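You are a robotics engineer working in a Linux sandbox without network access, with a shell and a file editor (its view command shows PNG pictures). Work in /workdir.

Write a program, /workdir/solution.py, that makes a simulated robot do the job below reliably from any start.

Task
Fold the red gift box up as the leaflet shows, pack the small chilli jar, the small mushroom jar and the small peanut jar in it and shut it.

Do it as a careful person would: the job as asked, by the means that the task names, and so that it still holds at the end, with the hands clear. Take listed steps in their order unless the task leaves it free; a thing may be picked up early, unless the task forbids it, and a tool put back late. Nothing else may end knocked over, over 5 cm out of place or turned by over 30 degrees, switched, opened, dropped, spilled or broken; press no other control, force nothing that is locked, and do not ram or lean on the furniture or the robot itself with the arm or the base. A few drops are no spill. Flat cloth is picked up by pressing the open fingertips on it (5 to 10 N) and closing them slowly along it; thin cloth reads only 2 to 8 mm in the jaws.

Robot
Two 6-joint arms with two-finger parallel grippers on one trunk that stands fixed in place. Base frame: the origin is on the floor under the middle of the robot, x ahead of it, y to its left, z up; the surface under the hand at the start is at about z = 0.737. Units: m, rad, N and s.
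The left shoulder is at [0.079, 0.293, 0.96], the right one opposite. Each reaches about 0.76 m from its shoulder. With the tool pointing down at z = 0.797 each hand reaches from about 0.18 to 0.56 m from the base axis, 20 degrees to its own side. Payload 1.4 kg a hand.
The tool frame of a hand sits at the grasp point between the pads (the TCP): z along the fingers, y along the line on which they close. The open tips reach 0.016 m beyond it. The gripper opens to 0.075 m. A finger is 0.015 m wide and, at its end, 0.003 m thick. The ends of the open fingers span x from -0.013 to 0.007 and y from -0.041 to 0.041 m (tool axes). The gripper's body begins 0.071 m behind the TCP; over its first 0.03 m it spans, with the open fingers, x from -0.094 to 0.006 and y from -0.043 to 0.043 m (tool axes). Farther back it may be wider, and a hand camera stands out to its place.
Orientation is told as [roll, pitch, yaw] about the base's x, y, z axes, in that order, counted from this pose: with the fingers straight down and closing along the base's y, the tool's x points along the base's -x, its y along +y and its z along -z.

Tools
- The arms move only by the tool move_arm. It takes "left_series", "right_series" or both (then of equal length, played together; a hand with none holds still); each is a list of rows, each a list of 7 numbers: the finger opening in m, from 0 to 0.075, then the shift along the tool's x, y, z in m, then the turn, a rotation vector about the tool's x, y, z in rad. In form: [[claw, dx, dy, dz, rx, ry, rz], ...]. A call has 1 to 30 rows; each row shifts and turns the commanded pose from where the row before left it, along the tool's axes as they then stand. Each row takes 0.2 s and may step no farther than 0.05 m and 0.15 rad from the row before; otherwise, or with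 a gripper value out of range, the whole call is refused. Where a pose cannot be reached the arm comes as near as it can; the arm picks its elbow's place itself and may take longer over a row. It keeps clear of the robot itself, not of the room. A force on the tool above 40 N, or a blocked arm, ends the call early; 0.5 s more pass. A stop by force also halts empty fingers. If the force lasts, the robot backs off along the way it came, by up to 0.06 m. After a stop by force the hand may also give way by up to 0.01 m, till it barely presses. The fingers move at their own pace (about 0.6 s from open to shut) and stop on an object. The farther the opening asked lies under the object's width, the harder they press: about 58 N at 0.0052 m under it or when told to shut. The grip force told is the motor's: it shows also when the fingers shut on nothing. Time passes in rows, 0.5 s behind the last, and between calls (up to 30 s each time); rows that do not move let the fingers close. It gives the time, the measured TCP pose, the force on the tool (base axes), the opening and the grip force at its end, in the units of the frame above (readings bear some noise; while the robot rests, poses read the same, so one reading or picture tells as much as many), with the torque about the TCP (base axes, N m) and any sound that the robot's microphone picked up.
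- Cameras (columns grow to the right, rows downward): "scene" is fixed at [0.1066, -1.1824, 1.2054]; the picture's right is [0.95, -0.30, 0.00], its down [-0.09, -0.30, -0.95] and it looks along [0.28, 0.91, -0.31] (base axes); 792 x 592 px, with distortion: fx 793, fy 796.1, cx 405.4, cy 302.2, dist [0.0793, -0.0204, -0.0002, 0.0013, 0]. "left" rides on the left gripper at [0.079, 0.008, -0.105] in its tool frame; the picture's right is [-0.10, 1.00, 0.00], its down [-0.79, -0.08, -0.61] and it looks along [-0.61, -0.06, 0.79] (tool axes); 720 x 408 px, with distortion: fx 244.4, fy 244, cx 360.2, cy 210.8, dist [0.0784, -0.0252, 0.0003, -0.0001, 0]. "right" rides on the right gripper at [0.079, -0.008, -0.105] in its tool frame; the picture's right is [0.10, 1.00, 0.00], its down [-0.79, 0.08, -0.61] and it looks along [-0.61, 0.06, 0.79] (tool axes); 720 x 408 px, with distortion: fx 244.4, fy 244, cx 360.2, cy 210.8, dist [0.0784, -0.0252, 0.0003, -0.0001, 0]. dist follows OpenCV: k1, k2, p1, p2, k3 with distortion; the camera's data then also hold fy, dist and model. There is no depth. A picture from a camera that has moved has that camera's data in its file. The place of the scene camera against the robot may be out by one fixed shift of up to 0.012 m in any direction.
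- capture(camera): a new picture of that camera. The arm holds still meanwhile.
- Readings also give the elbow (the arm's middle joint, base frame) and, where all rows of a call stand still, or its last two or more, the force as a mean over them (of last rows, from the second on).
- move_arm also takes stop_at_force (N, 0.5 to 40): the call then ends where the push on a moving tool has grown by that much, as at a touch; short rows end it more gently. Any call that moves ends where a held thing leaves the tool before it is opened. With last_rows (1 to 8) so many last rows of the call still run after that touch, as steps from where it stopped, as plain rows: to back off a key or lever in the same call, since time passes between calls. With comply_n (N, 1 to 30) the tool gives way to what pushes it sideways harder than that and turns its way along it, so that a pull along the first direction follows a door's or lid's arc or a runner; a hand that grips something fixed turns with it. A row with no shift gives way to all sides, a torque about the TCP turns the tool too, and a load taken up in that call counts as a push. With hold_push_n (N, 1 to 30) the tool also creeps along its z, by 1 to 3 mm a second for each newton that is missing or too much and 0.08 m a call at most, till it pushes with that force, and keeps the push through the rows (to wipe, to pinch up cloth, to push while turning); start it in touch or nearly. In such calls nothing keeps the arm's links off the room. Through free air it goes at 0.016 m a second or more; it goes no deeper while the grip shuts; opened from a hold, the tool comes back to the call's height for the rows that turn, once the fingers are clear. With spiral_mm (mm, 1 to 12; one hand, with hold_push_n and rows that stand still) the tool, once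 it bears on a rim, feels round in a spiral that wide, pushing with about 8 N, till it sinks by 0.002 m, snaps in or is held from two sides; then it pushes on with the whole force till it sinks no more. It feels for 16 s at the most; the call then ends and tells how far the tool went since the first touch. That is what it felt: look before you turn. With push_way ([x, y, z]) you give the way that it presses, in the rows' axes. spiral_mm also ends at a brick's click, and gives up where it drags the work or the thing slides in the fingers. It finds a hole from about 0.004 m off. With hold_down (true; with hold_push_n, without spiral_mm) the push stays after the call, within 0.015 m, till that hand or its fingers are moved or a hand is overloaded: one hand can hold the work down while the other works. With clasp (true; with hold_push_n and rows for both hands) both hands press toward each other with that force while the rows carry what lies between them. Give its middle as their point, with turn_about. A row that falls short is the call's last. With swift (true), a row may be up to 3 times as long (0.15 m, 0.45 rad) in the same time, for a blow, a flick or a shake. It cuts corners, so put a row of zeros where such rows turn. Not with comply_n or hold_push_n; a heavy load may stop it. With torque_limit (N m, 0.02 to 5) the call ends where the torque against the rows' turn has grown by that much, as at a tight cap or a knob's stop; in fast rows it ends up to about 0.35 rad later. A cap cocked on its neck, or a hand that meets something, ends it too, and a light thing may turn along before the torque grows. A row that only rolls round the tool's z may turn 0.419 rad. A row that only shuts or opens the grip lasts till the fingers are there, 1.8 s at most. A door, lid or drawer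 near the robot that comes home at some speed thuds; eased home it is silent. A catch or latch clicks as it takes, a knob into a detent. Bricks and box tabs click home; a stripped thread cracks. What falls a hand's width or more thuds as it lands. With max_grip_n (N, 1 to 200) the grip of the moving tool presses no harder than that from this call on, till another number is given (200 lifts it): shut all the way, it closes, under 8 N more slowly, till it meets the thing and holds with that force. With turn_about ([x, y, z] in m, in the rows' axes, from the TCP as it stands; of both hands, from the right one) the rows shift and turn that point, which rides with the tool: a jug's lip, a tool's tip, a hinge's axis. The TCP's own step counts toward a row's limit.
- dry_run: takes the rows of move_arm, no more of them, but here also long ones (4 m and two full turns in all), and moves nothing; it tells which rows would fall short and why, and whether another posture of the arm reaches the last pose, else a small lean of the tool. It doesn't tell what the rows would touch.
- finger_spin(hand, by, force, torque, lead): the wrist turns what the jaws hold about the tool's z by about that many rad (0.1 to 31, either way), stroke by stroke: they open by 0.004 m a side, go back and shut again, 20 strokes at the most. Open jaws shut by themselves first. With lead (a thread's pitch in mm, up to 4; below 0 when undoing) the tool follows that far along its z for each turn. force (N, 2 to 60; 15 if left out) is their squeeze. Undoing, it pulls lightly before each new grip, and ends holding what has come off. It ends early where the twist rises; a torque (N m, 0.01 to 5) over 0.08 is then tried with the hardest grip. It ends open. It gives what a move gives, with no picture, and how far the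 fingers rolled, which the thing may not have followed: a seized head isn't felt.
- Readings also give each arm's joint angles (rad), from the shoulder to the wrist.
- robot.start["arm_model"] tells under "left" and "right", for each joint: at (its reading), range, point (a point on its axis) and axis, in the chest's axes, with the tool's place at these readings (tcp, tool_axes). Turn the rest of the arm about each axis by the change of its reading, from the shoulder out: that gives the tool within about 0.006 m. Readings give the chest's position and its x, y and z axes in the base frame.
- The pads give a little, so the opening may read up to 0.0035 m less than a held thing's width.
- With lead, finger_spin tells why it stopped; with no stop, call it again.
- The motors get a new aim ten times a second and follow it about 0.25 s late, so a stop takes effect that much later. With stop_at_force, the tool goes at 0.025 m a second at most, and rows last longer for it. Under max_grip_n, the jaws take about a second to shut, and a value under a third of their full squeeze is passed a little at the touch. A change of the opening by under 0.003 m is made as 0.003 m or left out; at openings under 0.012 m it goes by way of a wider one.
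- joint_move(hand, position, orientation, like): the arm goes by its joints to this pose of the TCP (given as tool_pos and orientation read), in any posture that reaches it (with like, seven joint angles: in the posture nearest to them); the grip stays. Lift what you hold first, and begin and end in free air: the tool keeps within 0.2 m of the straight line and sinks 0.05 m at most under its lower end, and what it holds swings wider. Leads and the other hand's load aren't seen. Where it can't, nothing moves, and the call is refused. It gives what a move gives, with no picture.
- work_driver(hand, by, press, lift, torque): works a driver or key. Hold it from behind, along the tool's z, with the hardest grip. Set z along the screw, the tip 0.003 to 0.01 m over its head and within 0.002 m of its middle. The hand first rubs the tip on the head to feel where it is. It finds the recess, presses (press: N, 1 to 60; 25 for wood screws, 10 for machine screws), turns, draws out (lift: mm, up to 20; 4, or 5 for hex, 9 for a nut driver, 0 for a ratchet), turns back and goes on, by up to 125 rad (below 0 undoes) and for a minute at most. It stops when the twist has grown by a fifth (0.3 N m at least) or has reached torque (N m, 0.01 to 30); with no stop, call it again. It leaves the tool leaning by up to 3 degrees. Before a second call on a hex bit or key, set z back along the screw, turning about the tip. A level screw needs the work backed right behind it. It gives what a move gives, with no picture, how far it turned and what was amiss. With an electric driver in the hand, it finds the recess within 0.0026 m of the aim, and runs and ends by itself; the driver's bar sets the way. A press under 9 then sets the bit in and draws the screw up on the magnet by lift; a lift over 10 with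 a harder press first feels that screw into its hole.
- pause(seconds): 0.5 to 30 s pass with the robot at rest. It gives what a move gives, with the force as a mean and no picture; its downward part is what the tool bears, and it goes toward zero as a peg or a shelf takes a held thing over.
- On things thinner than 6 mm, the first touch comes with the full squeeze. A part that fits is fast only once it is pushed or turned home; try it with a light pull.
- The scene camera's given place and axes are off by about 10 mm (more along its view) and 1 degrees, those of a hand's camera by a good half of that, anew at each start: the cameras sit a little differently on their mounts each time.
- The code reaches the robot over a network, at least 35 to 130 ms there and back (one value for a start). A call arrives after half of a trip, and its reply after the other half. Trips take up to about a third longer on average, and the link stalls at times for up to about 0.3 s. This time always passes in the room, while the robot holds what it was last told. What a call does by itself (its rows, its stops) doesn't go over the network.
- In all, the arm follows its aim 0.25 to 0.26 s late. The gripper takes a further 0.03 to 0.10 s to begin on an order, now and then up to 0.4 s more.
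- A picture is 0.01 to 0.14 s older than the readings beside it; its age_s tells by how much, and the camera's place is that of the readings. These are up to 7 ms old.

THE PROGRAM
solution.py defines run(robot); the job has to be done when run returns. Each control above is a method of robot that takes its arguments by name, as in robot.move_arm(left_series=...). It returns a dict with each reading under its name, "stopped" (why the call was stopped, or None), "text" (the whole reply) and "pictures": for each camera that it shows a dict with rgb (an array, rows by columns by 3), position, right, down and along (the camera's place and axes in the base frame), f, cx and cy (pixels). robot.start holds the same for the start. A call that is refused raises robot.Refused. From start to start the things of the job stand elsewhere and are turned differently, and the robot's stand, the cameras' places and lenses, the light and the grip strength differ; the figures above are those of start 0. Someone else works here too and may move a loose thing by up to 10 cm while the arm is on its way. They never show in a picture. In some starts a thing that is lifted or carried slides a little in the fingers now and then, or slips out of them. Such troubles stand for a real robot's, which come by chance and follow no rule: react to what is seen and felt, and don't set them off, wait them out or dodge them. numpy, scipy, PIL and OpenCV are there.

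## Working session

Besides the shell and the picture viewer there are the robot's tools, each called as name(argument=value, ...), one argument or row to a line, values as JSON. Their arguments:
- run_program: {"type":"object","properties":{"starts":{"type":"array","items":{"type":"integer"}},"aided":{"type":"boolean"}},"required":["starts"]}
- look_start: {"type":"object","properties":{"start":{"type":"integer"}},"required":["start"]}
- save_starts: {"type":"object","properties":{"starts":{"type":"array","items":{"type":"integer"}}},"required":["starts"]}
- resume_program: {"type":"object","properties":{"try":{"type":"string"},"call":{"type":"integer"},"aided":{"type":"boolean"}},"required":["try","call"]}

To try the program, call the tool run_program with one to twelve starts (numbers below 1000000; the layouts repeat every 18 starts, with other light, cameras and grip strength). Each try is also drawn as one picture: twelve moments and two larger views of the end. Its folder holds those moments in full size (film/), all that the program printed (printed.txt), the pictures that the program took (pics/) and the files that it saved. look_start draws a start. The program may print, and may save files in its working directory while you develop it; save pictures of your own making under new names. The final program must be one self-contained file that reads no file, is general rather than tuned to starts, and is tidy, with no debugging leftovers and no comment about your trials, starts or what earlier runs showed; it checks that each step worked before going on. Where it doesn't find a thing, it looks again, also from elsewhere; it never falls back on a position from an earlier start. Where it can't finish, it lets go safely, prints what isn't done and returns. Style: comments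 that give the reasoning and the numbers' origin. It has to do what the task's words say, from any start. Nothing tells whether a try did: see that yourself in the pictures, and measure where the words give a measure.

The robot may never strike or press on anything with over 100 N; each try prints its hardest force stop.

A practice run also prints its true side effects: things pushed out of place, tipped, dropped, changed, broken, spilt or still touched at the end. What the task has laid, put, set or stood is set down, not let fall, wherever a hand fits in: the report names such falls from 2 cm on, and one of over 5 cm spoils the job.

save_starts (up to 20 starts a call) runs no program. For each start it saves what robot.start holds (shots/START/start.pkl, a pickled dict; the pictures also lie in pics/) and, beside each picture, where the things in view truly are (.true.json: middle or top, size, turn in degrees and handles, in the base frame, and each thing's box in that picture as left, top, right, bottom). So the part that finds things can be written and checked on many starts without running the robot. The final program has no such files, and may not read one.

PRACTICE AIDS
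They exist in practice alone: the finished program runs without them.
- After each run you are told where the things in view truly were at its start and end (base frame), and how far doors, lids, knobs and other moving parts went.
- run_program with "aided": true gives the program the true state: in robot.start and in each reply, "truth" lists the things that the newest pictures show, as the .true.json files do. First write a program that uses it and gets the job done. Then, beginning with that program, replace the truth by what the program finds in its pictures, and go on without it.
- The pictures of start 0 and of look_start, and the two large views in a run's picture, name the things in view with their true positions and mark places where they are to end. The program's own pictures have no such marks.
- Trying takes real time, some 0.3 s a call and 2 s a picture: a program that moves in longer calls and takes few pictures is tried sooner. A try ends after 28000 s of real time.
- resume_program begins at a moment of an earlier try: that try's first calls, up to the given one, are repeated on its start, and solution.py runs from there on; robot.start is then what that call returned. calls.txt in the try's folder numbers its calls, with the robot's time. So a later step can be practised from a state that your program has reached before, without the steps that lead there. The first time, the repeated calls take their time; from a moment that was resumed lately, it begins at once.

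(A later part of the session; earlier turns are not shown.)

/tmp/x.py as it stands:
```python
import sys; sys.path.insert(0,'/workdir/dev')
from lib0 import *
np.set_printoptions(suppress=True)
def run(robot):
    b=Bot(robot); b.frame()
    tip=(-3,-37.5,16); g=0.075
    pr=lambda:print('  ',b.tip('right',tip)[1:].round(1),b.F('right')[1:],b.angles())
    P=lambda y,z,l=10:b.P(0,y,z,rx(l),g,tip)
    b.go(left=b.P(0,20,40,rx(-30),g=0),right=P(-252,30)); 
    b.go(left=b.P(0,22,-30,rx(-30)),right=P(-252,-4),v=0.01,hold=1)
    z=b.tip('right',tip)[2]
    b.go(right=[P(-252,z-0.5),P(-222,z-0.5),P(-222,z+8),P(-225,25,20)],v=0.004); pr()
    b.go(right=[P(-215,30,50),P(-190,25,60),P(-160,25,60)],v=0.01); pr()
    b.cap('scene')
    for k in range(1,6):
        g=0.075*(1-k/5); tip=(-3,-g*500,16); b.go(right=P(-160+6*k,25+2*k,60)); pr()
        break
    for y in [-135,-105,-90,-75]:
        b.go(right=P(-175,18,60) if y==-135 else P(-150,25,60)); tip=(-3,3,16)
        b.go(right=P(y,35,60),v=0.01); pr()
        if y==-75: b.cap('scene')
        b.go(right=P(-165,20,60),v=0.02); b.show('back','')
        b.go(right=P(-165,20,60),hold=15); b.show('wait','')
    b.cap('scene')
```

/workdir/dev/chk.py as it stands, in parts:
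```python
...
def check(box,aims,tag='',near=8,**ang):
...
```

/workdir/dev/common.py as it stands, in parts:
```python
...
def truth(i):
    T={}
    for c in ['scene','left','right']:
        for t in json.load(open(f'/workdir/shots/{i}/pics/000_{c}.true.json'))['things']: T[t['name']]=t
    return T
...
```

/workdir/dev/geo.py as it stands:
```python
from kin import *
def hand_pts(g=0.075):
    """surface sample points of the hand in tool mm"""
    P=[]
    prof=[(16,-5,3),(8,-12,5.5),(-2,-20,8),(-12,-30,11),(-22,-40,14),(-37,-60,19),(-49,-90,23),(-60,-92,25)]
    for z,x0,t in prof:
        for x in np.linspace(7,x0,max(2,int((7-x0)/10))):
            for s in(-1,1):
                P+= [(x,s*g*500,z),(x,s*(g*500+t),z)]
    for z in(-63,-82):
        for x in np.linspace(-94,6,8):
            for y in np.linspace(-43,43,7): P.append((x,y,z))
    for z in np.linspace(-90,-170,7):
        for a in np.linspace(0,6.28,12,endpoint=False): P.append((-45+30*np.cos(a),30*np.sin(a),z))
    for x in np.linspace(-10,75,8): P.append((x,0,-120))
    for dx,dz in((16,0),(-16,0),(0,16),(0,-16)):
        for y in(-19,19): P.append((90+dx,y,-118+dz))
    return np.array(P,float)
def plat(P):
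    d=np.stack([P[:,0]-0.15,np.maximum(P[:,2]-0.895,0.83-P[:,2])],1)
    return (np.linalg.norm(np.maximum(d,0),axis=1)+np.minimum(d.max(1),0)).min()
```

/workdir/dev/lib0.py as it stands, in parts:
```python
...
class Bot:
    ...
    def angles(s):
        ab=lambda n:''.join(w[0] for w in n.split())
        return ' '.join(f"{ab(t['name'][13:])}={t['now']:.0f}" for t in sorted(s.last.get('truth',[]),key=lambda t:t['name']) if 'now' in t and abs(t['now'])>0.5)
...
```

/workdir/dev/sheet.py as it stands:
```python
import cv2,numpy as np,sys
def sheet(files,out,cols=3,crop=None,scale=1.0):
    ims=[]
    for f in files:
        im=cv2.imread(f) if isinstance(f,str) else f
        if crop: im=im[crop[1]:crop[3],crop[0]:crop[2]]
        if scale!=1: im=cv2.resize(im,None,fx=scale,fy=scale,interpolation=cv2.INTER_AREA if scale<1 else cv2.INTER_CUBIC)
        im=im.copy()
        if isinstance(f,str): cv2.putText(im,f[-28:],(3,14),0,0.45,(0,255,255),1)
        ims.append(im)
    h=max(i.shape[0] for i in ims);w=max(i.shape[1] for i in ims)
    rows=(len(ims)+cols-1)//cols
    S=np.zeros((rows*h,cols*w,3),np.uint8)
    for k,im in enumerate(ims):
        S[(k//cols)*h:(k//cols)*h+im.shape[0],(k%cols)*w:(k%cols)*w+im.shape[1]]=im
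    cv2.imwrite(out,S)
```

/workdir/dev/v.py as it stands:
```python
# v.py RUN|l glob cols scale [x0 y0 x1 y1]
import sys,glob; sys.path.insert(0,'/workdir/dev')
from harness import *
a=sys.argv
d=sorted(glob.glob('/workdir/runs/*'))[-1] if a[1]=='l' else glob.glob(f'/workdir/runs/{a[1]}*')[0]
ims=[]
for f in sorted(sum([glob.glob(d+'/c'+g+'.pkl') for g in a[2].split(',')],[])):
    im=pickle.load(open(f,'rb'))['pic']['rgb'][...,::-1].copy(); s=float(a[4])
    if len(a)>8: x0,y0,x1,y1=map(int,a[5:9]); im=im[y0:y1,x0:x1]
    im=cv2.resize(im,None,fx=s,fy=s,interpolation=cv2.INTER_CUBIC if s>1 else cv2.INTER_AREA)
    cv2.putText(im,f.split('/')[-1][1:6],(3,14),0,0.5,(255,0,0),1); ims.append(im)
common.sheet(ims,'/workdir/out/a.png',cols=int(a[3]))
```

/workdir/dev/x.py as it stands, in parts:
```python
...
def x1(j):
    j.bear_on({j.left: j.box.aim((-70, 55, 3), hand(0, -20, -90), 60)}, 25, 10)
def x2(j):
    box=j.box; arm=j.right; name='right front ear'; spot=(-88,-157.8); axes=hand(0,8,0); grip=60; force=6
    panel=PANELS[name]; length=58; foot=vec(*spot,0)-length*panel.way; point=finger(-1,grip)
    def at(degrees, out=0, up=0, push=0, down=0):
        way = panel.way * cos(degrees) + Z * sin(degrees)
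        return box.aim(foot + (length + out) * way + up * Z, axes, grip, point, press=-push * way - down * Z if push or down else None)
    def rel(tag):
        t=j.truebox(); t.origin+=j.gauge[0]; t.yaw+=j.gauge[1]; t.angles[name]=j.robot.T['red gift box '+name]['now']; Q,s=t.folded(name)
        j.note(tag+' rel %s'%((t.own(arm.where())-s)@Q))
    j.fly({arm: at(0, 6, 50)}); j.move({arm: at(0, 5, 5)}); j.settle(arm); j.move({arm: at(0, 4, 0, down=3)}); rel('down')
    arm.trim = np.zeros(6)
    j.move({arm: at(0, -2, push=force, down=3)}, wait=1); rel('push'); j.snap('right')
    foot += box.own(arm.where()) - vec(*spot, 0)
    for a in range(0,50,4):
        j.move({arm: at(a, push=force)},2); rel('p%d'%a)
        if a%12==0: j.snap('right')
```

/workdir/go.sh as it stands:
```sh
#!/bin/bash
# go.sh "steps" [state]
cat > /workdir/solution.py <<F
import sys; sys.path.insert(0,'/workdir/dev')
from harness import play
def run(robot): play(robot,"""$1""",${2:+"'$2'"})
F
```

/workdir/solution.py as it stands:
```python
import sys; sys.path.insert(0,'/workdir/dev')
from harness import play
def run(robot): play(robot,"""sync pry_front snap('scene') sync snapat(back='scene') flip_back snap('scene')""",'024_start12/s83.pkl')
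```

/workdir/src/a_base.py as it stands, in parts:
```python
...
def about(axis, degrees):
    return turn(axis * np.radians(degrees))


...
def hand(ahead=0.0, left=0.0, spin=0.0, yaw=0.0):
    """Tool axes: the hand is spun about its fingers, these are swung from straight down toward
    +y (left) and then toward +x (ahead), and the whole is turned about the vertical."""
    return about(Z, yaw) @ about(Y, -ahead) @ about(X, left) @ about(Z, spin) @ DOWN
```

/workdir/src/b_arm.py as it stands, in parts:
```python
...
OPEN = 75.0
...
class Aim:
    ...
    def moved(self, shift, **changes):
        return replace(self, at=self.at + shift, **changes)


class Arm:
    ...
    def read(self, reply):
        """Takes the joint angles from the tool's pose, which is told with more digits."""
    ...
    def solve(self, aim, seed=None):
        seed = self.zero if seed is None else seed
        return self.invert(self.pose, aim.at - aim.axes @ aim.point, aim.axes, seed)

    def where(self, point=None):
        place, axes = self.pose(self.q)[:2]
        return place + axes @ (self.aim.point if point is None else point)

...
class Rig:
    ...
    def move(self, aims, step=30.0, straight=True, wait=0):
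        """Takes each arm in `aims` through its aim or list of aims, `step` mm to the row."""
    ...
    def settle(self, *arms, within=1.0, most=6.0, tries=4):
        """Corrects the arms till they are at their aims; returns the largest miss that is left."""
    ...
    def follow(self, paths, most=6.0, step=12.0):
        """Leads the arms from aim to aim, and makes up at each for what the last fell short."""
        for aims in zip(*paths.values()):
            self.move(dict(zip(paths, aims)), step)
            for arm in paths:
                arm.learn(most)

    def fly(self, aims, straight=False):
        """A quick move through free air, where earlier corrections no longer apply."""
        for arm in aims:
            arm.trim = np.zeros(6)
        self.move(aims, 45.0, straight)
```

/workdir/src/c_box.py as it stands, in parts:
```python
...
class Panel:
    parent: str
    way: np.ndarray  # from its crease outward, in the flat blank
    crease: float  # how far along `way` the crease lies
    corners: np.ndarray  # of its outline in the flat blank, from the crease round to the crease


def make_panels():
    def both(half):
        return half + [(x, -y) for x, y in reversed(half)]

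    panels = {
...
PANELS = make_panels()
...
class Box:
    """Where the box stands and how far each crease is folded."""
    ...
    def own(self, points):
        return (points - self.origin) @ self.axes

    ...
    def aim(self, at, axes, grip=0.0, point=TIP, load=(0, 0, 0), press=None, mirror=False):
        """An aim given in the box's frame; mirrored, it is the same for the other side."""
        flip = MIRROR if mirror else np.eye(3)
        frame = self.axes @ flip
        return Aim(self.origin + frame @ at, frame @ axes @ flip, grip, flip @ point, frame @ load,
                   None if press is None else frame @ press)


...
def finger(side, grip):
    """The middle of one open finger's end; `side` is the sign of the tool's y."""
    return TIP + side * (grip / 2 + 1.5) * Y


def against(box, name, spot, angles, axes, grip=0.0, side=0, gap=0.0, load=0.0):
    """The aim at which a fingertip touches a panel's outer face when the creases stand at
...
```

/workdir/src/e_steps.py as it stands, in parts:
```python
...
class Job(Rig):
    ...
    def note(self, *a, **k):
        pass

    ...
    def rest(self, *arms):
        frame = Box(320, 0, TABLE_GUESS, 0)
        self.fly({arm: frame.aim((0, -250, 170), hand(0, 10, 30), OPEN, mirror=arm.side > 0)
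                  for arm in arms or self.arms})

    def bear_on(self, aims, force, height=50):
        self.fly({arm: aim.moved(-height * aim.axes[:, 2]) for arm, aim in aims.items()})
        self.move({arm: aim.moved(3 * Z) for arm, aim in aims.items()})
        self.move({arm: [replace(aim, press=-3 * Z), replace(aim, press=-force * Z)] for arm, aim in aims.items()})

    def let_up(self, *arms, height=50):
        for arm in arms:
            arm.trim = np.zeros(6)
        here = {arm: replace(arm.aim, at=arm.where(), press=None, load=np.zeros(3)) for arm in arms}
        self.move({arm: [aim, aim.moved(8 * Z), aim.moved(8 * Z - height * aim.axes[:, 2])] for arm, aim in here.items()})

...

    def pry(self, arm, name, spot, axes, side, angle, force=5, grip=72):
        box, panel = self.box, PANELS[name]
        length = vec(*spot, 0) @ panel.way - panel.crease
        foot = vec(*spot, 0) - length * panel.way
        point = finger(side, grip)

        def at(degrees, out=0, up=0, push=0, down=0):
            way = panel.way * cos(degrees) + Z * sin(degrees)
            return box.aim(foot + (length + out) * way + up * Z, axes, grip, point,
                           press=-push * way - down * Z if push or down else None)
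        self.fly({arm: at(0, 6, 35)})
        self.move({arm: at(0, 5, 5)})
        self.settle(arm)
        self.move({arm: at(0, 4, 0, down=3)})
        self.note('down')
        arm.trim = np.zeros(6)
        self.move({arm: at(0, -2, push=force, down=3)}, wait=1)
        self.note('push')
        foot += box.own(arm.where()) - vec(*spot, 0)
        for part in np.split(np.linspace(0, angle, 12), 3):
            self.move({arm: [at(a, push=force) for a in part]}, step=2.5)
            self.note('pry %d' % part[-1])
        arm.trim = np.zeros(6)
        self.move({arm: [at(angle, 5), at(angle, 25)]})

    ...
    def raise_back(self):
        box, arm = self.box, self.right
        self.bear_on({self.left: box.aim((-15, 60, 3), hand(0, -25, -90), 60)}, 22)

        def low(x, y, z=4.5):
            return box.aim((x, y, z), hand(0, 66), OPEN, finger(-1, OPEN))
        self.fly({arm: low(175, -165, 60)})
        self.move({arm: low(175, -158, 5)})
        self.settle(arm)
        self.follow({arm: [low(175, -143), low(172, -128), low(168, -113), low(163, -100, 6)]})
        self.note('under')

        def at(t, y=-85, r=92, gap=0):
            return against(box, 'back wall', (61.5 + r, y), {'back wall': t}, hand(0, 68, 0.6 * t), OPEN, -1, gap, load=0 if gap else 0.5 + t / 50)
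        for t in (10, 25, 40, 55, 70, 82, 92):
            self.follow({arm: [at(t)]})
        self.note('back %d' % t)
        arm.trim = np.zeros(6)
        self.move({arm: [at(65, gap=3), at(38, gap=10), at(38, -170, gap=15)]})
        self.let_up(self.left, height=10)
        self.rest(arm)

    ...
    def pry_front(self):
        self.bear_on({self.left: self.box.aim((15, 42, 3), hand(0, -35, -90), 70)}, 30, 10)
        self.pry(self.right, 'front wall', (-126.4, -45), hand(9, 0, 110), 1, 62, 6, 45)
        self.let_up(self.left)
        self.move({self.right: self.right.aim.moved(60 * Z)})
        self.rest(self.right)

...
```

```bash
cd /workdir && cat > dev/t.py <<'E'
from chk import *
for X0 in (235,275):
  b=Box(X0,0,740,0)
  for nm,H in (('a',b.aim((-15,85,3),hand(0,-42,-90),70,press=-22*Z)),('b',b.aim((-15,190,3),hand(0,-30,-90),75,press=-25*Z))):
    for t in (92,106):
      check(b,{L:H,R:against(b, 'back wall', (61.5 + 92, -85), {'back wall': t}, hand(0, 68, 0.6 * t), OPEN, -1, 0, load=2.5)},f'{X0} {nm} {t}',bw=t,rlw=11,near=15)
E
python3 dev/t.py; python3 - <<'E'
import sys; sys.path.insert(0,'/workdir/dev')
import common
print(common.truth(12).keys())
E
```

```text
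235 a 92 | L:J3=12 plat/rail=-3 fw/fin@6=9 l/fin@79=12 lfe/fin@9=10 lbe/fin@78=14 low/fin@11=9 llw/fin@81=12 | R:J5=23 plat/cam=25 l/fin@3=2 rlw/rail=-3
235 a 106 | L:J3=12 plat/rail=-3 fw/fin@6=9 bw/fin@53=5 l/fin@69=-10 lfe/fin@9=10 lbe/fin@75=1 low/fin@11=9 llw/fin@71=-8 | R:J3=16 plat/cam=13 l/fin@-1=2 rlw/rail=-0
235 b 92 | L:J3=10 plat/rail=-4 lwt/fin@-9=10 liw/fin@0=-0 llw/fin@79=10 | R:J5=23 plat/cam=25 l/fin@3=2 rlw/rail=-3
235 b 106 | L:J3=10 plat/rail=-4 lwt/fin@-9=10 liw/fin@0=-0 llw/fin@73=0 | R:J3=16 plat/cam=13 l/fin@-1=2 rlw/rail=-0
275 a 92 | L:J3=20 plat/fin=19 fw/fin@6=9 l/fin@79=12 lfe/fin@9=10 lbe/fin@78=14 low/fin@11=9 llw/wrist=11 | R:J5=22 l/fin@3=2 rlw/rail=-3
275 a 106 | L:J3=20 plat/fin=19 fw/fin@6=9 bw/fin@53=5 l/fin@67=-10 lfe/fin@9=10 lbe/fin@75=1 low/fin@11=9 llw/fin@71=-8 | R:J5=24 l/fin@-1=2 rlw/rail=-0
275 b 92 | L:J3=19 plat/fin=15 lwt/fin@-9=10 liw/fin@0=-0 llw/fin@79=10 | R:J5=22 l/fin@3=2 rlw/rail=-3
275 b 106 | L:J3=19 plat/fin=15 lwt/fin@-9=10 liw/fin@0=-0 llw/fin@73=0 | R:J5=24 l/fin@-1=2 rlw/rail=-0
dict_keys(['red gift box', 'small chilli jar', 'red gift box inside', 'small mushroom jar', 'small peanut jar', 'red gift box right front ear', 'red gift box left front ear', 'red gift box front wall', 'red gift box right outer wall', 'red gift box left outer wall', 'red gift box left wall top', 'red gift box right wall top', 'red gift box left inner wall', 'red gift box right inner wall', 'red gift box right back ear', 'red gift box left back ear'])
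```

```bash
cd /workdir && cat > dev/t.py <<'E'
from chk import *
for X0 in (270,):
  b=Box(X0,0,740,0)
  for nm,H in (('a',b.aim((-22,80,3),hand(0,-35,-90),50,press=-25*Z)),('b',b.aim((-22,60,3),hand(0,-35,-90),50,press=-25*Z))):
    for t in (92,100):
      check(b,{L:H,R:against(b, 'back wall', (61.5 + 92, -85), {'back wall': t}, hand(0, 68, 0.6 * t), OPEN, -1, 0, load=2.5)},f'{X0} {nm} {t}',bw=t,rlw=11,near=8)
E
python3 dev/t.py; python3 - <<'E'
s=open('/workdir/src/e_steps.py').read()
s=s.replace("box.aim((-15, 60, 3), hand(0, -25, -90), 60)}, 22)","box.aim((-22, 70, 3), hand(0, -35, -90), 50)}, 25)")
s=s.replace("(10, 25, 40, 55, 70, 82, 92)","(10, 25, 42, 60, 75, 88, 100)")
s=s.replace("at(65, gap=3), at(38, gap=10), at(38, -170, gap=15)","at(70, gap=3), at(42, gap=10), at(42, -170, gap=15)")
s=s.replace("hand(9, 0, 110)","hand(9, 0, 100)")
open('/workdir/src/e_steps.py','w').write(s)
E
./go.sh "sync raise_back sync shift(392) sync pry_front sync snapat(back='scene') flip_back snap('scene')" 022_start12/s52.pkl
```

```text
270 a 92 | L:J3=22 plat/rail=17 | R:J5=22 l/fin@3=2 rlw/rail=-3
270 a 100 | L:J3=22 plat/rail=17 l/wrist=5 f/wrist=6 llw/wrist=-0 | R:J5=23 l/fin@-0=2 rlw/rail=-2
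270 b 92 | L:J3=24 plat/rail=18 | R:J5=22 l/fin@3=2 rlw/rail=-3
270 b 100 | L:J3=24 plat/rail=18 l/wrist=-8 f/wrist=-10 llw/wrist=-4 | R:J5=23 l/fin@-0=2 rlw/rail=-2
```

resume_program(
  try="022_start12",
  call=52,
  aided=true,
)

```text
start 12: the program ran to its end; ended at 160 s after 80 calls; force stops 0; side effects: giftbox left inner is still touched; giftbox left dust is still touched; picture: runs/032_start12/film.png
truly, at the start (base frame, m): red gift box middle [0.41, 0.004, 0.737], turned -94.0 degrees; small chilli jar middle [0.498, 0.3, 0.755], turned -107.0 degrees; red gift box inside top [0.413, 0.003, 0.738], turned -94.0 degrees; small mushroom jar middle [0.661, 0.23, 0.755], turned -100.0 degrees; small peanut jar middle [0.446, -0.357, 0.755], turned 10.0 degrees; red gift box right front ear middle [0.309, -0.118, 0.737], turned to -0.0 degrees (shut 90.0, open 0.0); red gift box left front ear middle [0.325, 0.137, 0.737], turned to -0.0 degrees (shut 90.0, open 0.0); red gift box front wall middle [0.316, 0.01, 0.737], turned to 0.0 degrees (shut 90.0, open 0.0); red gift box right outer wall middle [0.401, -0.132, 0.737], turned to 0.0 degrees (shut 90.0, open 0.0); red gift box left outer wall middle [0.418, 0.139, 0.737], turned to 0.0 degrees (shut 90.0, open 0.0); red gift box left wall top middle [0.421, 0.175, 0.737], turned to 0.0 degrees (shut 90.0, open 0.0); red gift box right wall top middle [0.399, -0.168, 0.737], turned to 0.0 degrees (shut 90.0, open 0.0); red gift box left inner wall middle [0.423, 0.21, 0.737], turned to 0.0 degrees (shut 90.0, open 0.0); red gift box right inner wall middle [0.396, -0.203, 0.737], turned to 0.0 degrees (shut 90.0, open 0.0); red gift box right back ear middle [0.494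, -0.129, 0.737], turned to 0.0 degrees (shut 90.0, open 0.0); red gift box left back ear middle [0.51, 0.125, 0.737], turned to 0.0 degrees (shut 90.0, open 0.0)
truly, at the end (base frame, m): red gift box middle [0.363, 0.004, 0.737], turned -104.0 degrees; red gift box inside top [0.367, 0.003, 0.738], turned -104.0 degrees; small mushroom jar middle [0.661, 0.23, 0.755], turned -100.0 degrees; small peanut jar middle [0.446, -0.357, 0.755], turned 10.0 degrees; red gift box left inner wall middle [0.413, 0.205, 0.737], turned to 0.2 degrees (shut 90.0, open 0.0); red gift box left outer wall middle [0.396, 0.136, 0.737], turned to -0.0 degrees (shut 90.0, open 0.0); red gift box left back ear middle [0.433, 0.118, 0.76], turned to -1.5 degrees (shut 90.0, open 0.0); red gift box left lid wing middle [0.362, 0.124, 0.823], turned to 3.7 degrees (shut 90.0, open 0.0); red gift box left front ear middle [0.304, 0.15, 0.738], turned to 1.3 degrees (shut 90.0, open 0.0); red gift box right lid wing middle [0.304, -0.101, 0.821], turned to 9.9 degrees (shut 90.0, open 0.0); red gift box right inner wall middle [0.313, -0.197, 0.737], turned to -0.0 degrees (shut 90.0, open 0.0); red gift box right wall top middle [0.322, -0.163, 0.737], turned to 0.1 degrees (shut 90.0, open 0.0); red gift box right back ear middle [0.371, -0.129, 0.76], turned to -1.5 degrees (shut 90.0, open 0.0); red gift box back wall middle [0.401, -0.005, 0.76], turned to 134.4 degrees (shut 90.0, open 0.0); red gift box lid middle [0.336, 0.011, 0.824], turned to 3.2 degrees (shut 90.0, open 0.0); red gift box right outer wall middle [0.33, -0.128, 0.737], turned to 0.0 degrees (shut 90.0, open 0.0)
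truly, parts that move: red gift box right front ear turns from 90 (shut) to 0 (open) degrees: -0 at the start, -0 to 0.1 on the way, 0.1 at the end; red gift box left front ear turns from 90 (shut) to 0 (open) degrees: -0 at the start, -0 to 1.6 on the way, 1.3 at the end; red gift box front wall turns from 90 (shut) to 0 (open) degrees: 0 at the start, 0 to 7.7 on the way, 0 at the end; red gift box right outer wall turns from 90 (shut) to 0 (open) degrees: 0 at the start, -0.1 to 0.1 on the way, 0 at the end; red gift box left outer wall turns from 90 (shut) to 0 (open) degrees: 0 at the start, 0 to 2.7 on the way, -0 at the end; red gift box left wall top turns from 90 (shut) to 0 (open) degrees: 0 at the start, -0.2 to 2.5 on the way, 1.1 at the end; red gift box right wall top turns from 90 (shut) to 0 (open) degrees: 0 at the start, 0 to 0.1 on the way, 0.1 at the end; red gift box left inner wall turns from 90 (shut) to 0 (open) degrees: 0 at the start, 0 to 2.3 on the way, 0.2 at the end
65 under Le(-1,2,1)F(0,-1,-28) Re(0,-3,-2)F(-1,1,0) rlw=21
72 back 100 Re(5,1,7)F(-5,5,-5) bw=94 l=-6 low=2 rlw=-2 box(-4,-1,0,-2,2)
75 == raise_back t=40 Le(1,0,-1)F(-0,-0,-0) Re(1,-1,-1)F(-0,0,0) bw=39 l=0 rlw=10 box(-3,-1,0,-1,0)
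84 == shift(392) t=54 Le(-1,1,-3)F(-0,-0,2) Re(1,-1,-1)F(-0,0,0) bw=34 low=0 rlw=10 box(86,4,0,-7,0)
92 down Le(-0,2,-0)F(-0,-0,-30) Re(-1,-1,-1)F(0,-0,-3) box(0,0,0,0,0)
93 push Re(-3,-3,-1)F(6,0,-3)
94 pry 16 Re(-2,0,-10)F(5,-0,4) fw=8
95 pry 39 Re(21,3,-5)F(0,0,1) fw=0 box(2,-0,0,1,0)
96 pry 62 Re(3,-1,-10)F(1,0,0)
100 == pry_front t=83 Le(-2,0,-1)F(0,0,1) Re(1,2,-0)F(-0,-0,0) bw=34 rlw=10
106 back 38 Le(-2,2,-0)F(0,-0,-29) Re(2,-1,-3)F(-1,0,-0) bw=43 rlw=12 box(-0,0,1,0,2)
108 back 62 Re(-3,0,2)F(-1,1,0) bw=53 low=3 lwt=2 liw=2 box(0,1,6,0,7)
110 back 78 Re(-1,1,1)F(-1,0,0) bw=72 lbe=-3 rlw=10
112 back 92 Re(3,-2,-2)F(-2,1,-0) bw=90 box(-0,1,4,0,6)
114 back 105 Re(11,-5,-1)F(-4,3,-1) bw=94 l=-2 lfe=2 box(-5,-0,3,-1,4)
116 back 118 Re(-16,1,-4)F(-2,1,-1) bw=124 l=1 low=-0 liw=0 box(-6,-0,0,-2,0)
118 back 130 Re(-13,1,1)F(-1,1,-2) bw=131
120 back 142 Re(-6,1,5)F(-0,2,-6) bw=136
122 back 152 Re(-4,2,13)F(1,4,-10) bw=138 rbe=-4
124 back 160 Re(30,1,-3)F(-3,0,-6) bw=136 lbe=-5
129 set bw=138 box(-26,0,0,-6,0)
131 == flip_back t=135 Le(-6,3,-0)F(-2,0,-27) Re(0,-0,-1)F(0,-0,1) bw=134 l=3 lbe=-2 llw=4 rbe=-2 rlw=10
```

```bash
cd /workdir && python3 dev/v.py l '109*,115*,117*,121*,125*,132*' 3 1.0 150 60 600 440
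```

```text
(no output)
```

View /workdir/out/a.png

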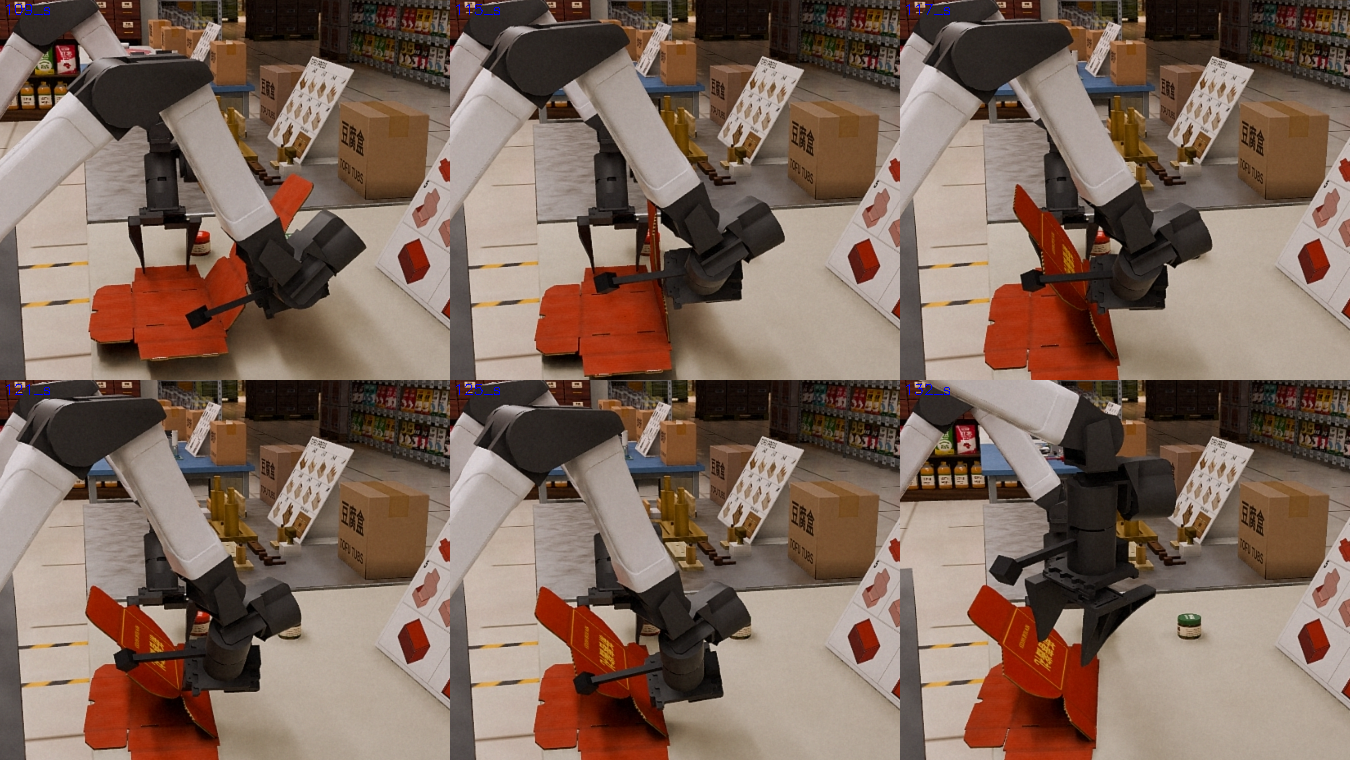

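```bash
cd /workdir
cat > dev/t.py <<'E'
from chk import *
def pose(b,beta,t,gam,lean=60,r=38,y=-80):
    piv=vec(-61.5,103,0); G=about(X,-gam); B=about(Y,-beta); W=about(Y,-beta-t)
    p=vec(-61.5,y,1.5)+B@(123*X)+W@(r*X)
    return b.aim(piv+G@(p-piv),G@hand(beta+t-90,lean,90),3)
for X0 in (380,430):
 b=Box(X0,0,740,0)
 for lean in (60,70):
  for be,t,g in ((0,90,0),(25,90,0),(50,100,5),(45,125,10),(25,150,12),(15,165,12),(5,165,12)):
    a=pose(b,be,t,g,lean); check(b,{R:a},f'{X0} {lean} {be} {t} {g} {np.degrees(R.solve(a)[0]).round()}',near=-99)
print(np.degrees(R.limits))
E
python3 dev/t.py
```

```text
380 60 0 90 0 [ 13.  40. 110.   9.  32. -66.] | R:J5=30
380 60 25 90 0 [ 16.  21. 137. -23.  39. -67.] | R:J5=37
380 60 50 100 5 [ 28.  13. 164. -65.  57. -79.] | R:J3=11
380 60 45 125 10 [ 31.  32. 167. -87.  63. -94.] | R:MISS41 J4=1 plat/fore=6
380 60 25 150 12 [  28.   47.  162.  -87.   59. -100.] | R:MISS95 J4=1 plat/fore=0
380 60 15 165 12 [  25.   58.  163.  -87.   56. -103.] | R:MISS177 J4=1 plat/fore=-15 table/fin=-33
380 60 5 165 12 [ 25.  54. 157. -87.  57. -98.] | R:MISS86 J4=1 plat/fore=14 table/fin=-3
380 70 0 90 0 [ 10.  43. 112.  -1.  22. -64.] | R:J5=20 table/cam=-13
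380 70 25 90 0 [ 12.  27. 137. -32.  27. -66.] | R:J5=25
380 70 50 100 5 [ 20.  18. 162. -68.  41. -81.] | R:J3=13
380 70 45 125 10 [ 23.  31. 163. -87.  45. -97.] | R:J4=1 plat/fore=24
380 70 25 150 12 [  21.   44.  157.  -87.   43. -104.] | R:MISS25 J4=1 plat/fore=32
380 70 15 165 12 [  18.   55.  154.  -87.   40. -108.] | R:MISS75 J4=1 plat/fore=32
380 70 5 165 12 [  18.   51.  152.  -87.   41. -102.] | R:MISS21 J4=1
430 60 0 90 0 [ 11.  48.  93.  20.  32. -69.] | R:J5=30
430 60 25 90 0 [ 14.  28. 124. -16.  38. -70.] | R:J5=36
430 60 50 100 5 [ 23.  18. 154. -58.  53. -81.] | R:J3=21
430 60 45 125 10 [ 26.  32. 156. -83.  57. -95.] | R:J4=5
430 60 25 150 12 [  23.   45.  149.  -87.   54. -101.] | R:MISS15 J4=1
430 60 15 165 12 [  21.   56.  147.  -87.   52. -104.] | R:MISS71 J4=1
430 60 5 165 12 [ 21.  52. 145. -87.  53. -99.] | R:MISS6 J4=1
430 70 0 90 0 [  8.  51.  96.  11.  22. -67.] | R:J5=20 table/cam=-13
430 70 25 90 0 [ 10.  33. 124. -23.  26. -69.] | R:J5=24
430 70 50 100 5 [ 17.  23. 151. -59.  37. -83.] | R:J3=24
430 70 45 125 10 [ 19.  32. 152. -75.  41. -99.] | R:J4=13
430 70 25 150 12 [  17.   43.  146.  -79.   39. -106.] | R:J4=9
430 70 15 165 12 [  15.   53.  142.  -87.   37. -109.] | R:J4=1
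430 70 5 165 12 [  15.   50.  141.  -77.   38. -104.] | R:J4=11
[[-148.  -88.    2.  -88.    2. -118.]
 [ 173.  118.  175.   88.  178.  118.]]
```

```bash
cd /workdir && python3 - <<'E'
s=open('dev/x.py').read()
s=s.replace("j.box.aim((-70, 55, 3), hand(0, -20, -90), 60)}, 25, 10)","j.box.aim((15, 42, 3), hand(0, -35, -90), 70)}, 30, 10)")
s=s.replace("name='right front ear'; spot=(-88,-157.8); axes=hand(0,8,0); grip=60; force=6","name='front wall'; spot=(-126.4,-45); axes=hand(9,0,100); grip=45; force=6")
s=s.replace("length=58","length=64.9").replace("finger(-1,grip)","finger(1,grip)").replace("at(0, 6, 50)","at(0, 6, 35)").replace("range(0,50,4)","range(0,37,3)").replace("a%12==0","a%6==0")
open('dev/x.py','w').write(s)
E
./go.sh "sync x1 sync x2" 032_start12/s84.pkl
```

```text
(no output)
```

resume_program(
  try="032_start12",
  call=84,
  aided=true,
)

```text
start 12: the program ran to its end; ended at 128 s after 29 calls; force stops 0; side effects: giftbox is still touched; picture: runs/033_start12/film.png
truly, at the start (base frame, m): red gift box middle [0.41, 0.004, 0.737], turned -94.0 degrees; small chilli jar middle [0.498, 0.3, 0.755], turned -107.0 degrees; red gift box inside top [0.413, 0.003, 0.738], turned -94.0 degrees; small mushroom jar middle [0.661, 0.23, 0.755], turned -100.0 degrees; small peanut jar middle [0.446, -0.357, 0.755], turned 10.0 degrees; red gift box right front ear middle [0.309, -0.118, 0.737], turned to -0.0 degrees (shut 90.0, open 0.0); red gift box left front ear middle [0.325, 0.137, 0.737], turned to -0.0 degrees (shut 90.0, open 0.0); red gift box front wall middle [0.316, 0.01, 0.737], turned to 0.0 degrees (shut 90.0, open 0.0); red gift box right outer wall middle [0.401, -0.132, 0.737], turned to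 0.0 degrees (shut 90.0, open 0.0); red gift box left outer wall middle [0.418, 0.139, 0.737], turned to 0.0 degrees (shut 90.0, open 0.0); red gift box left wall top middle [0.421, 0.175, 0.737], turned to 0.0 degrees (shut 90.0, open 0.0); red gift box right wall top middle [0.399, -0.168, 0.737], turned to 0.0 degrees (shut 90.0, open 0.0); red gift box left inner wall middle [0.423, 0.21, 0.737], turned to 0.0 degrees (shut 90.0, open 0.0); red gift box right inner wall middle [0.396, -0.203, 0.737], turned to 0.0 degrees (shut 90.0, open 0.0); red gift box right back ear middle [0.494, -0.129, 0.737], turned to 0.0 degrees (shut 90.0, open 0.0); red gift box left back ear middle [0.51, 0.125, 0.737], turned to 0.0 degrees (shut 90.0, open 0.0)
truly, at the end (base frame, m): red gift box middle [0.388, 0.001, 0.737], turned -98.0 degrees; small chilli jar middle [0.498, 0.3, 0.755], turned -107.0 degrees; red gift box inside top [0.392, 0.0, 0.738], turned -98.0 degrees; small mushroom jar middle [0.661, 0.23, 0.755], turned -100.0 degrees; small peanut jar middle [0.446, -0.357, 0.755], turned 10.0 degrees; red gift box front wall middle [0.295, 0.013, 0.737], turned to 0.0 degrees (shut 90.0, open 0.0); red gift box left outer wall middle [0.407, 0.135, 0.737], turned to 0.0 degrees (shut 90.0, open 0.0); red gift box back wall middle [0.476, -0.011, 0.755], turned to 33.9 degrees (shut 90.0, open 0.0); red gift box left back ear middle [0.492, 0.115, 0.754], turned to -0.3 degrees (shut 90.0, open 0.0); red gift box right front ear middle [0.279, -0.113, 0.737], turned to 0.1 degrees (shut 90.0, open 0.0); red gift box left wall top middle [0.412, 0.171, 0.737], turned to 0.1 degrees (shut 90.0, open 0.0); red gift box left front ear middle [0.314, 0.14, 0.737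], turned to 0.0 degrees (shut 90.0, open 0.0); red gift box right outer wall middle [0.37, -0.134, 0.737], turned to 0.0 degrees (shut 90.0, open 0.0); red gift box left inner wall middle [0.417, 0.206, 0.737], turned to -0.0 degrees (shut 90.0, open 0.0); red gift box right wall top middle [0.365, -0.17, 0.737], turned to 0.1 degrees (shut 90.0, open 0.0); red gift box lid middle [0.552, -0.022, 0.807], turned to -0.0 degrees (shut 90.0, open 0.0)
truly, parts that move: red gift box right front ear turns from 90 (shut) to 0 (open) degrees: -0 at the start, -0 to 0.1 on the way, 0.1 at the end; red gift box left front ear turns from 90 (shut) to 0 (open) degrees: -0 at the start, -0 to -0 on the way, 0 at the end; red gift box front wall turns from 90 (shut) to 0 (open) degrees: 0 at the start, 0 to 13.8 on the way, 0 at the end; red gift box right outer wall turns from 90 (shut) to 0 (open) degrees: 0 at the start, 0 to 0 on the way, 0 at the end; red gift box left outer wall turns from 90 (shut) to 0 (open) degrees: 0 at the start, 0 to 2.2 on the way, 0 at the end; red gift box left wall top turns from 90 (shut) to 0 (open) degrees: 0 at the start, 0 to 0.1 on the way, 0.1 at the end; red gift box right wall top turns from 90 (shut) to 0 (open) degrees: 0 at the start, 0 to 0.1 on the way, 0.1 at the end; red gift box left inner wall turns from 90 (shut) to 0 (open) degrees: 0 at the start, 0 to 0 on the way, -0 at the end
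87 == x1 t=3 Le(0,2,-0)F(-0,-0,-30) Re(1,-0,-1)F(-0,0,0) bw=34 low=0 rlw=10 box(0,0,0,0,0)
91 down rel [-131.5  -45.5   -1.8] Re(-1,-0,-2)F(0,-0,-3)
92 push rel [-128.2  -47.    -0.8] Re(-3,-2,-1)F(7,0,-3)
94 p0 rel [-128.4  -46.5   -0.5] Re(-0,1,0)F(6,-0,-1)
96 p3 rel [-128.5  -46.4   -0.7] Re(-0,1,-3)F(6,-0,1)
97 p6 rel [-128.4  -46.3   -0.9] Re(-1,1,-7)F(6,-0,2)
99 p9 rel [-128.1  -46.8   -1. ] Re(-1,0,-6)F(6,-0,2) fw=4
100 p12 rel [-128.1  -46.7   -0.7] Re(-1,0,-7)F(6,-0,2) fw=6
102 p15 rel [-127.8  -46.6   -1. ] Re(-2,0,-8)F(6,-0,3) fw=7
103 p18 rel [-127.9  -46.1   -0.8] Re(-2,0,-9)F(5,-0,3) fw=10
105 p21 rel [-127.7  -46.4   -1.2] Re(-3,-0,-10)F(5,-0,4) fw=11
106 p24 rel [-128.1  -46.2   -0.8] Re(-4,-0,-12)F(5,-0,5)
108 p27 rel [-127.9  -46.6   -0.8] Re(-5,-1,-14)F(5,-0,5) fw=14
109 p30 rel [-98.6 -45.3  28.7] Re(22,1,-3)F(1,0,1) fw=0
111 p33 rel [-94.8 -42.4  30.6] Re(24,4,-4)F(0,0,2)
112 p36 rel [-92.3 -41.4  34.5] Re(24,5,-3)F(0,0,1)
113 == x2 t=37 Le(0,1,-0)F(0,-0,-31) Re(24,5,-3)F(0,0,1) bw=34 rlw=10
```

```bash
cd /workdir && python3 dev/v.py l '093*,107*' 1 1.4
```

```text
(no output)
```

View /workdir/out/a.png

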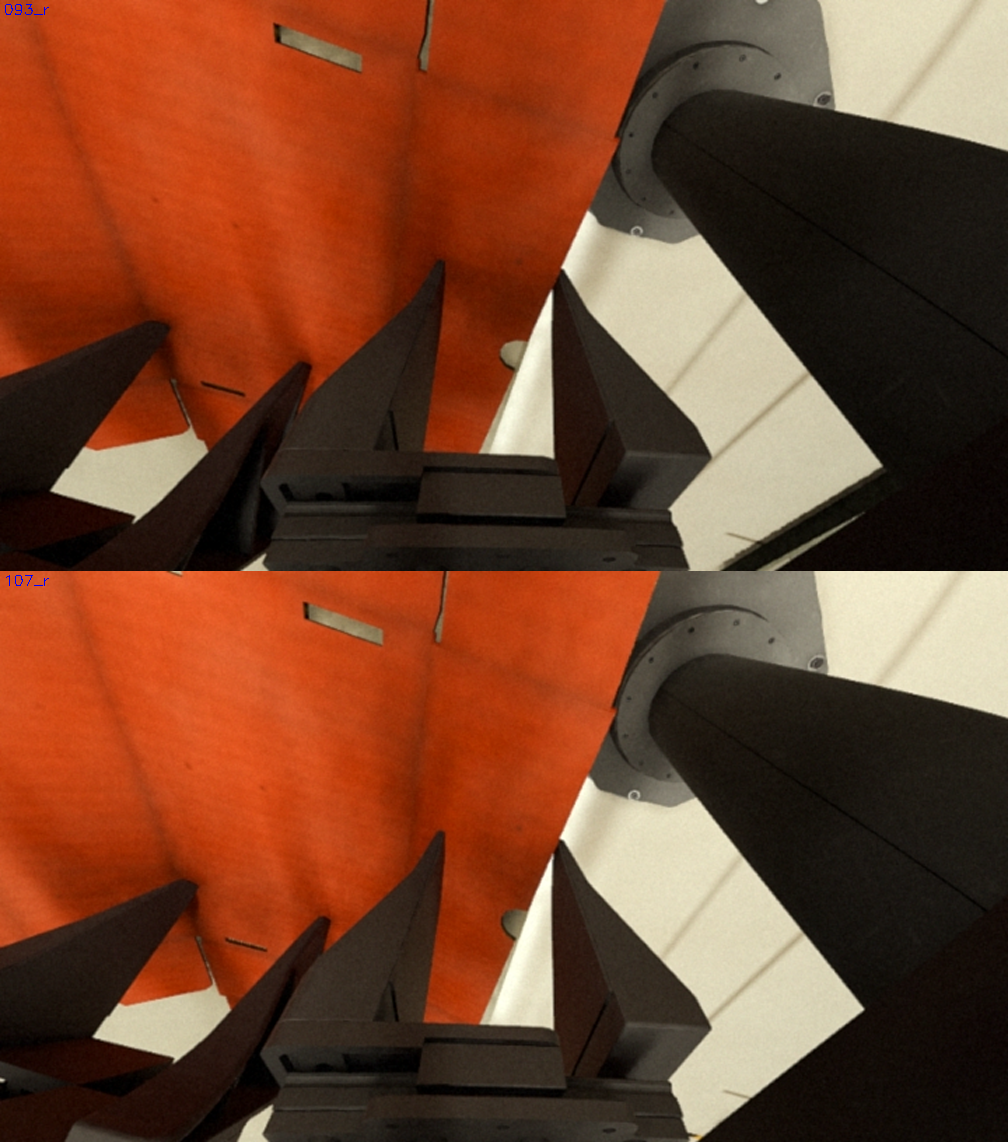

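```bash
cd /workdir
python3 - <<'E'
s=open('/workdir/src/e_steps.py').read()
i=s.index("    def pry(self"); 
s=s[:i]+'''    def pry(self, arm, name, spot, axes, side, angle, force, grip=60):
        box, panel = self.box, PANELS[name]
        length = vec(*spot, 0) @ panel.way - panel.crease
        foot = vec(*spot, 0) - length * panel.way
        point = finger(side, grip)

        def at(degrees, out=0, up=0, push=0, down=0):
            way = panel.way * cos(degrees) + Z * sin(degrees)
            lift = (Z * cos(degrees) - panel.way * sin(degrees)) * panel.moment / length + 1.5 * Z
            return box.aim(foot + (length + out) * way + up * Z, axes, grip, point, lift * min(1, degrees / 12),
                           press=-push * way - down * Z if push or down else None)
        self.fly({arm: at(0, 6, 35)})
        self.move({arm: at(0, 5, 5)})
        self.settle(arm)
        self.move({arm: at(0, 4, 0, down=3)})
        arm.trim = np.zeros(6)
        self.move({arm: at(0, -2, push=force, down=3)}, wait=1)
        self.note('push')
        foot += box.own(arm.where()) - vec(*spot, 0)
        for part in np.split(np.linspace(0, angle, 12), 3):
            self.move({arm: [at(a, push=force) for a in part]}, step=3.5)
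            self.note('pry %d' % part[-1])
        self.move({arm: [at(angle / 2, push=force / 2), replace(at(angle / 2, 12), load=np.zeros(3))]})

    def pry_wing(self):
        self.bear_on({self.left: self.box.aim((190, 65, 3), hand(12, -5, -20), 50)}, 22)
        self.pry(self.right, 'right lid wing', (200, -148), hand(0, 8), -1, 40, 6)
        self.let_up(self.left)

    def raise_back(self):
        box, arm = self.box, self.right
        self.bear_on({self.left: box.aim((-22, 70, 3), hand(0, -35, -90), 50)}, 25)

        def low(x, y, z=4.5):
            return box.aim((x, y, z), hand(0, 66), OPEN, finger(-1, OPEN))
        self.fly({arm: low(175, -165, 60)})
        self.move({arm: low(175, -158, 5)})
        self.settle(arm)
        self.follow({arm: [low(175, -143), low(172, -128), low(168, -113), low(163, -100, 6)]})
        self.note('under')

        def at(t, y=-85, r=92, gap=0):
            return against(box, 'back wall', (61.5 + r, y), {'back wall': t}, hand(0, 68, 0.6 * t), OPEN, -1, gap, load=0 if gap else 2.3)
        for t in (10, 25, 42, 60, 75, 90):
            self.follow({arm: [at(t)]})
        self.note('back %d' % t)
        arm.trim = np.zeros(6)
        self.move({arm: [at(65, gap=3), at(38, gap=10), at(38, -170, gap=15)]})
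        self.let_up(self.left, height=10)
        self.rest(arm)

    def shift(self, x):
        box, arm = self.box, self.left
        goal = Box(x, 0, box.origin[2], 0)
        self.fly({arm: box.aim((20, 0, 40), hand(15), OPEN)})
        self.move({arm: box.aim((48, 0, 9), hand(15), OPEN)})
        self.settle(arm, within=2)
        first, last = arm.aim, goal.aim((60, 0, 9), hand(15), OPEN)
        self.follow({arm: [replace(last, at=at) for at in np.linspace(first.at, last.at, 5)[1:]]})
        self.settle(arm, within=2)
        box.origin, box.yaw = goal.origin, 0
        self.move({arm: box.aim((20, 0, 40), hand(15), OPEN)})

    def flip_back(self):
        box, arm = self.box, self.right
        hold = box.aim((-85, 85, 3), hand(0, -35, -90), 70)
        self.bear_on({self.left: hold}, 28, 30)

        def at(t, lean, r, y=-82, gap=0):
            return against(box, 'back wall', (61.5 + r, y), {'back wall': t}, hand(np.clip(45 - t / 2, 0, 25), lean), gap=gap, load=0 if gap else np.clip((t - 40) / 50, 0, 1) * 200 / r)
        t0 = box.angles['back wall']
        self.fly({arm: at(t0, 70, 95, -180, 25)})
        self.move({arm: at(t0, 70, 95, gap=25)})
        for t, lean, r in ((t0 + 5, 72, 95), (62, 72, 95), (85, 68, 90), (105, 60, 82), (118, 55, 74), (128, 50, 62), (142, 45, 58), (154, 45, 57), (163, 45, 56)):
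            self.follow({arm: [at(t, lean, r)]})
            self.note('back %d' % t)
            if t == 128:
                self.let_up(self.left, height=0)
                self.move({self.left: hold.moved(vec(0, 130, 30))})
        self.settle(arm)
        self.note('set')
        arm.trim = np.zeros(6)
        self.move({arm: [at(145, 45, 56, gap=1), at(128, 50, 54, gap=1)]}, 12)
        self.note('half')
        self.move({self.left: hold.moved(20 * Z)})
        self.bear_on({self.left: hold}, 20, 10)
        self.move({arm: [at(100, 50, 56, gap=1), at(80, 55, 60, gap=1), at(70, 60, 65, gap=12), at(70, 60, 65, -180, 12)]}, 15)
        self.let_up(self.left, height=10)
        self.rest(arm)

    def pry_front(self):
        self.bear_on({self.left: self.box.aim((10, 45, 3), hand(0, -35, -90), 60)}, 33, 15)
        self.pry(self.right, 'front wall', (-126.4, -45), hand(9, 0, 105), 1, 70, 8, 40)
        self.let_up(self.left, height=10)

    def flip_front(self):
        box, arm = self.box, self.right
        self.bear_on({self.left: self.box.aim((30, 85, 3), hand(0, -40, -90), 40)}, 30, 15)

        def at(t, r=55, gap=0):
            return against(box, 'front wall', (-61.5 - r, -50), {'front wall': t}, hand(np.interp(t, (90, 160), (30, 10)), np.interp(t, (40, 100), (0, 20)), 90), 0, 0, gap, load=0 if gap else np.clip((t - t0) / 35, 0, 1) * 200 / r)
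        t0 = box.angles['front wall']
        self.move({arm: [at(t0, 85, gap=15), at(t0, 58, gap=15)]})
        self.settle(arm)
        self.note('in')
        for t in (t0, 50, 65, 80, 100, 120, 140, 152, 163):
            self.follow({arm: [at(t)]})
            self.note('front %d' % t)
        self.settle(arm)
        self.note('set')
        arm.trim = np.zeros(6)
        self.move({arm: [at(140, gap=1), at(110, gap=1), at(80, gap=1), at(75, gap=10), at(80, 110, 10)]}, 12)
        self.let_up(self.left)
'''
open('/workdir/src/e_steps.py','w').write(s)
s=open('/workdir/src/c_box.py').read()
s=s.replace('''round to the crease
''','''round to the crease

    @property
    def moment(self):
        """A crease yields at about 1 N mm for each mm of its length."""
        return np.linalg.norm(self.corners[0] - self.corners[-1])
''',1)
open('/workdir/src/c_box.py','w').write(s)
E
cat > dev/t.py <<'E'
from chk import *
b=Box(395,0,740,0)
H=b.aim((-85,85,3),hand(0,-35,-90),70,press=-28*Z)
for t,lean,r in ((118,55,74),(128,50,62)): check(b,{L:H,R:against(b, 'back wall', (61.5 + r, -82), {'back wall': t}, hand(0, lean), load=3)},f'{t}',bw=t)
check(b,{L:replace(H.moved(vec(0,130,30)),press=None)},'away',bw=150,near=30)
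H=b.aim((10,45,3),hand(0,-35,-90),60,press=-33*Z)
for t,f,u in((0,0,30),(0,8,0),(35,8,0),(70,8,0)):
  w=vec(-cos(t),0,sin(t))
  check(b,{L:H,R:b.aim(vec(-61.5,-45,u)+65*w,hand(9,0,105),40,finger(1,40),press=-f*w+(3*vec(sin(t),0,cos(t)) if t else 0))},f'pry {t}',bw=84,fw=t,near=3)
H=b.aim((30,85,3),hand(0,-40,-90),40,press=-30*Z)
def at(t, r=55, gap=0): return against(b, 'front wall', (-61.5 - r, -50), {'front wall': t}, hand(np.interp(t, (90, 160), (30, 10)), np.interp(t, (40, 100), (0, 20)), 90), 0, 0, gap, load=0 if gap else 3.6)
check(b,{L:H,R:at(30,85,15)},'pre',fw=30)
for t in (30,50,80,120,163): check(b,{L:H,R:at(t)},f'{t}',fw=t)
E
python3 dev/t.py
```

```text
118 | L:J3=34 fw/fin@1=-0 lfe/fin@7=7 | R:J5=34 l/fin@-1=2 rlw/fin@9=3
128 | L:J3=34 fw/fin@1=-0 l/fin@76=-2 lfe/fin@7=7 | R:J5=39 bw/fin@-0=2 l/fin@-1=2 rlw/fin@9=4
away | L:J6=33 liw/fin@-23=28
pry 0 | L:J5=58 bw/fin@79=3 l/wrist=0 f/wrist=1 llw/wrist=1 | R:J4=56 | arms fin/fin=40
pry 0 | L:J5=58 bw/fin@79=3 l/wrist=0 f/wrist=1 llw/wrist=1 | R:J4=62 fw/fin@1=-1 | cmd wrist/fin=32
pry 35 | L:J5=58 bw/fin@79=3 l/wrist=0 f/wrist=1 llw/wrist=1 | R:J4=54 fw/fin@1=-1 | arms fin/fin=28 | cmd wrist/fin=27
pry 70 | L:J5=58 bw/fin@79=3 l/wrist=0 f/wrist=1 llw/wrist=1 | R:J4=48 fw/fin@1=-1 | arms fin/fin=5 | cmd wrist/rail=26
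pre | L:J5=51 bw/fin@55=-2 l/fin@75=-3 lbe/fin@73=-6 llw/wrist=-11 | R:J3=47 plat/cyl=-5
30 | L:J5=51 bw/fin@55=-2 l/fin@75=-3 lbe/fin@73=-6 llw/wrist=-11 | R:J3=49 plat/wrist=14 fw/fin@5=-2
50 | L:J5=51 bw/fin@55=-2 l/fin@75=-3 lbe/fin@73=-6 llw/wrist=-11 | R:J3=47 plat/wrist=32 fw/fin@11=-3
80 | L:J5=51 bw/fin@55=-2 l/fin@75=-3 lbe/fin@73=-6 llw/wrist=-11 | R:J3=40 fw/fin@0=2
120 | L:J5=51 bw/fin@55=-2 l/fin@75=-3 lbe/fin@73=-6 llw/wrist=-11 | R:J3=47 fw/fin@-1=2
163 | L:J5=51 fw/fin@22=0 bw/fin@55=-2 l/fin@75=-3 lfe/fin@26=1 lbe/fin@73=-6 llw/wrist=-11 | R:J3=61 fw/fin@-2=2
```

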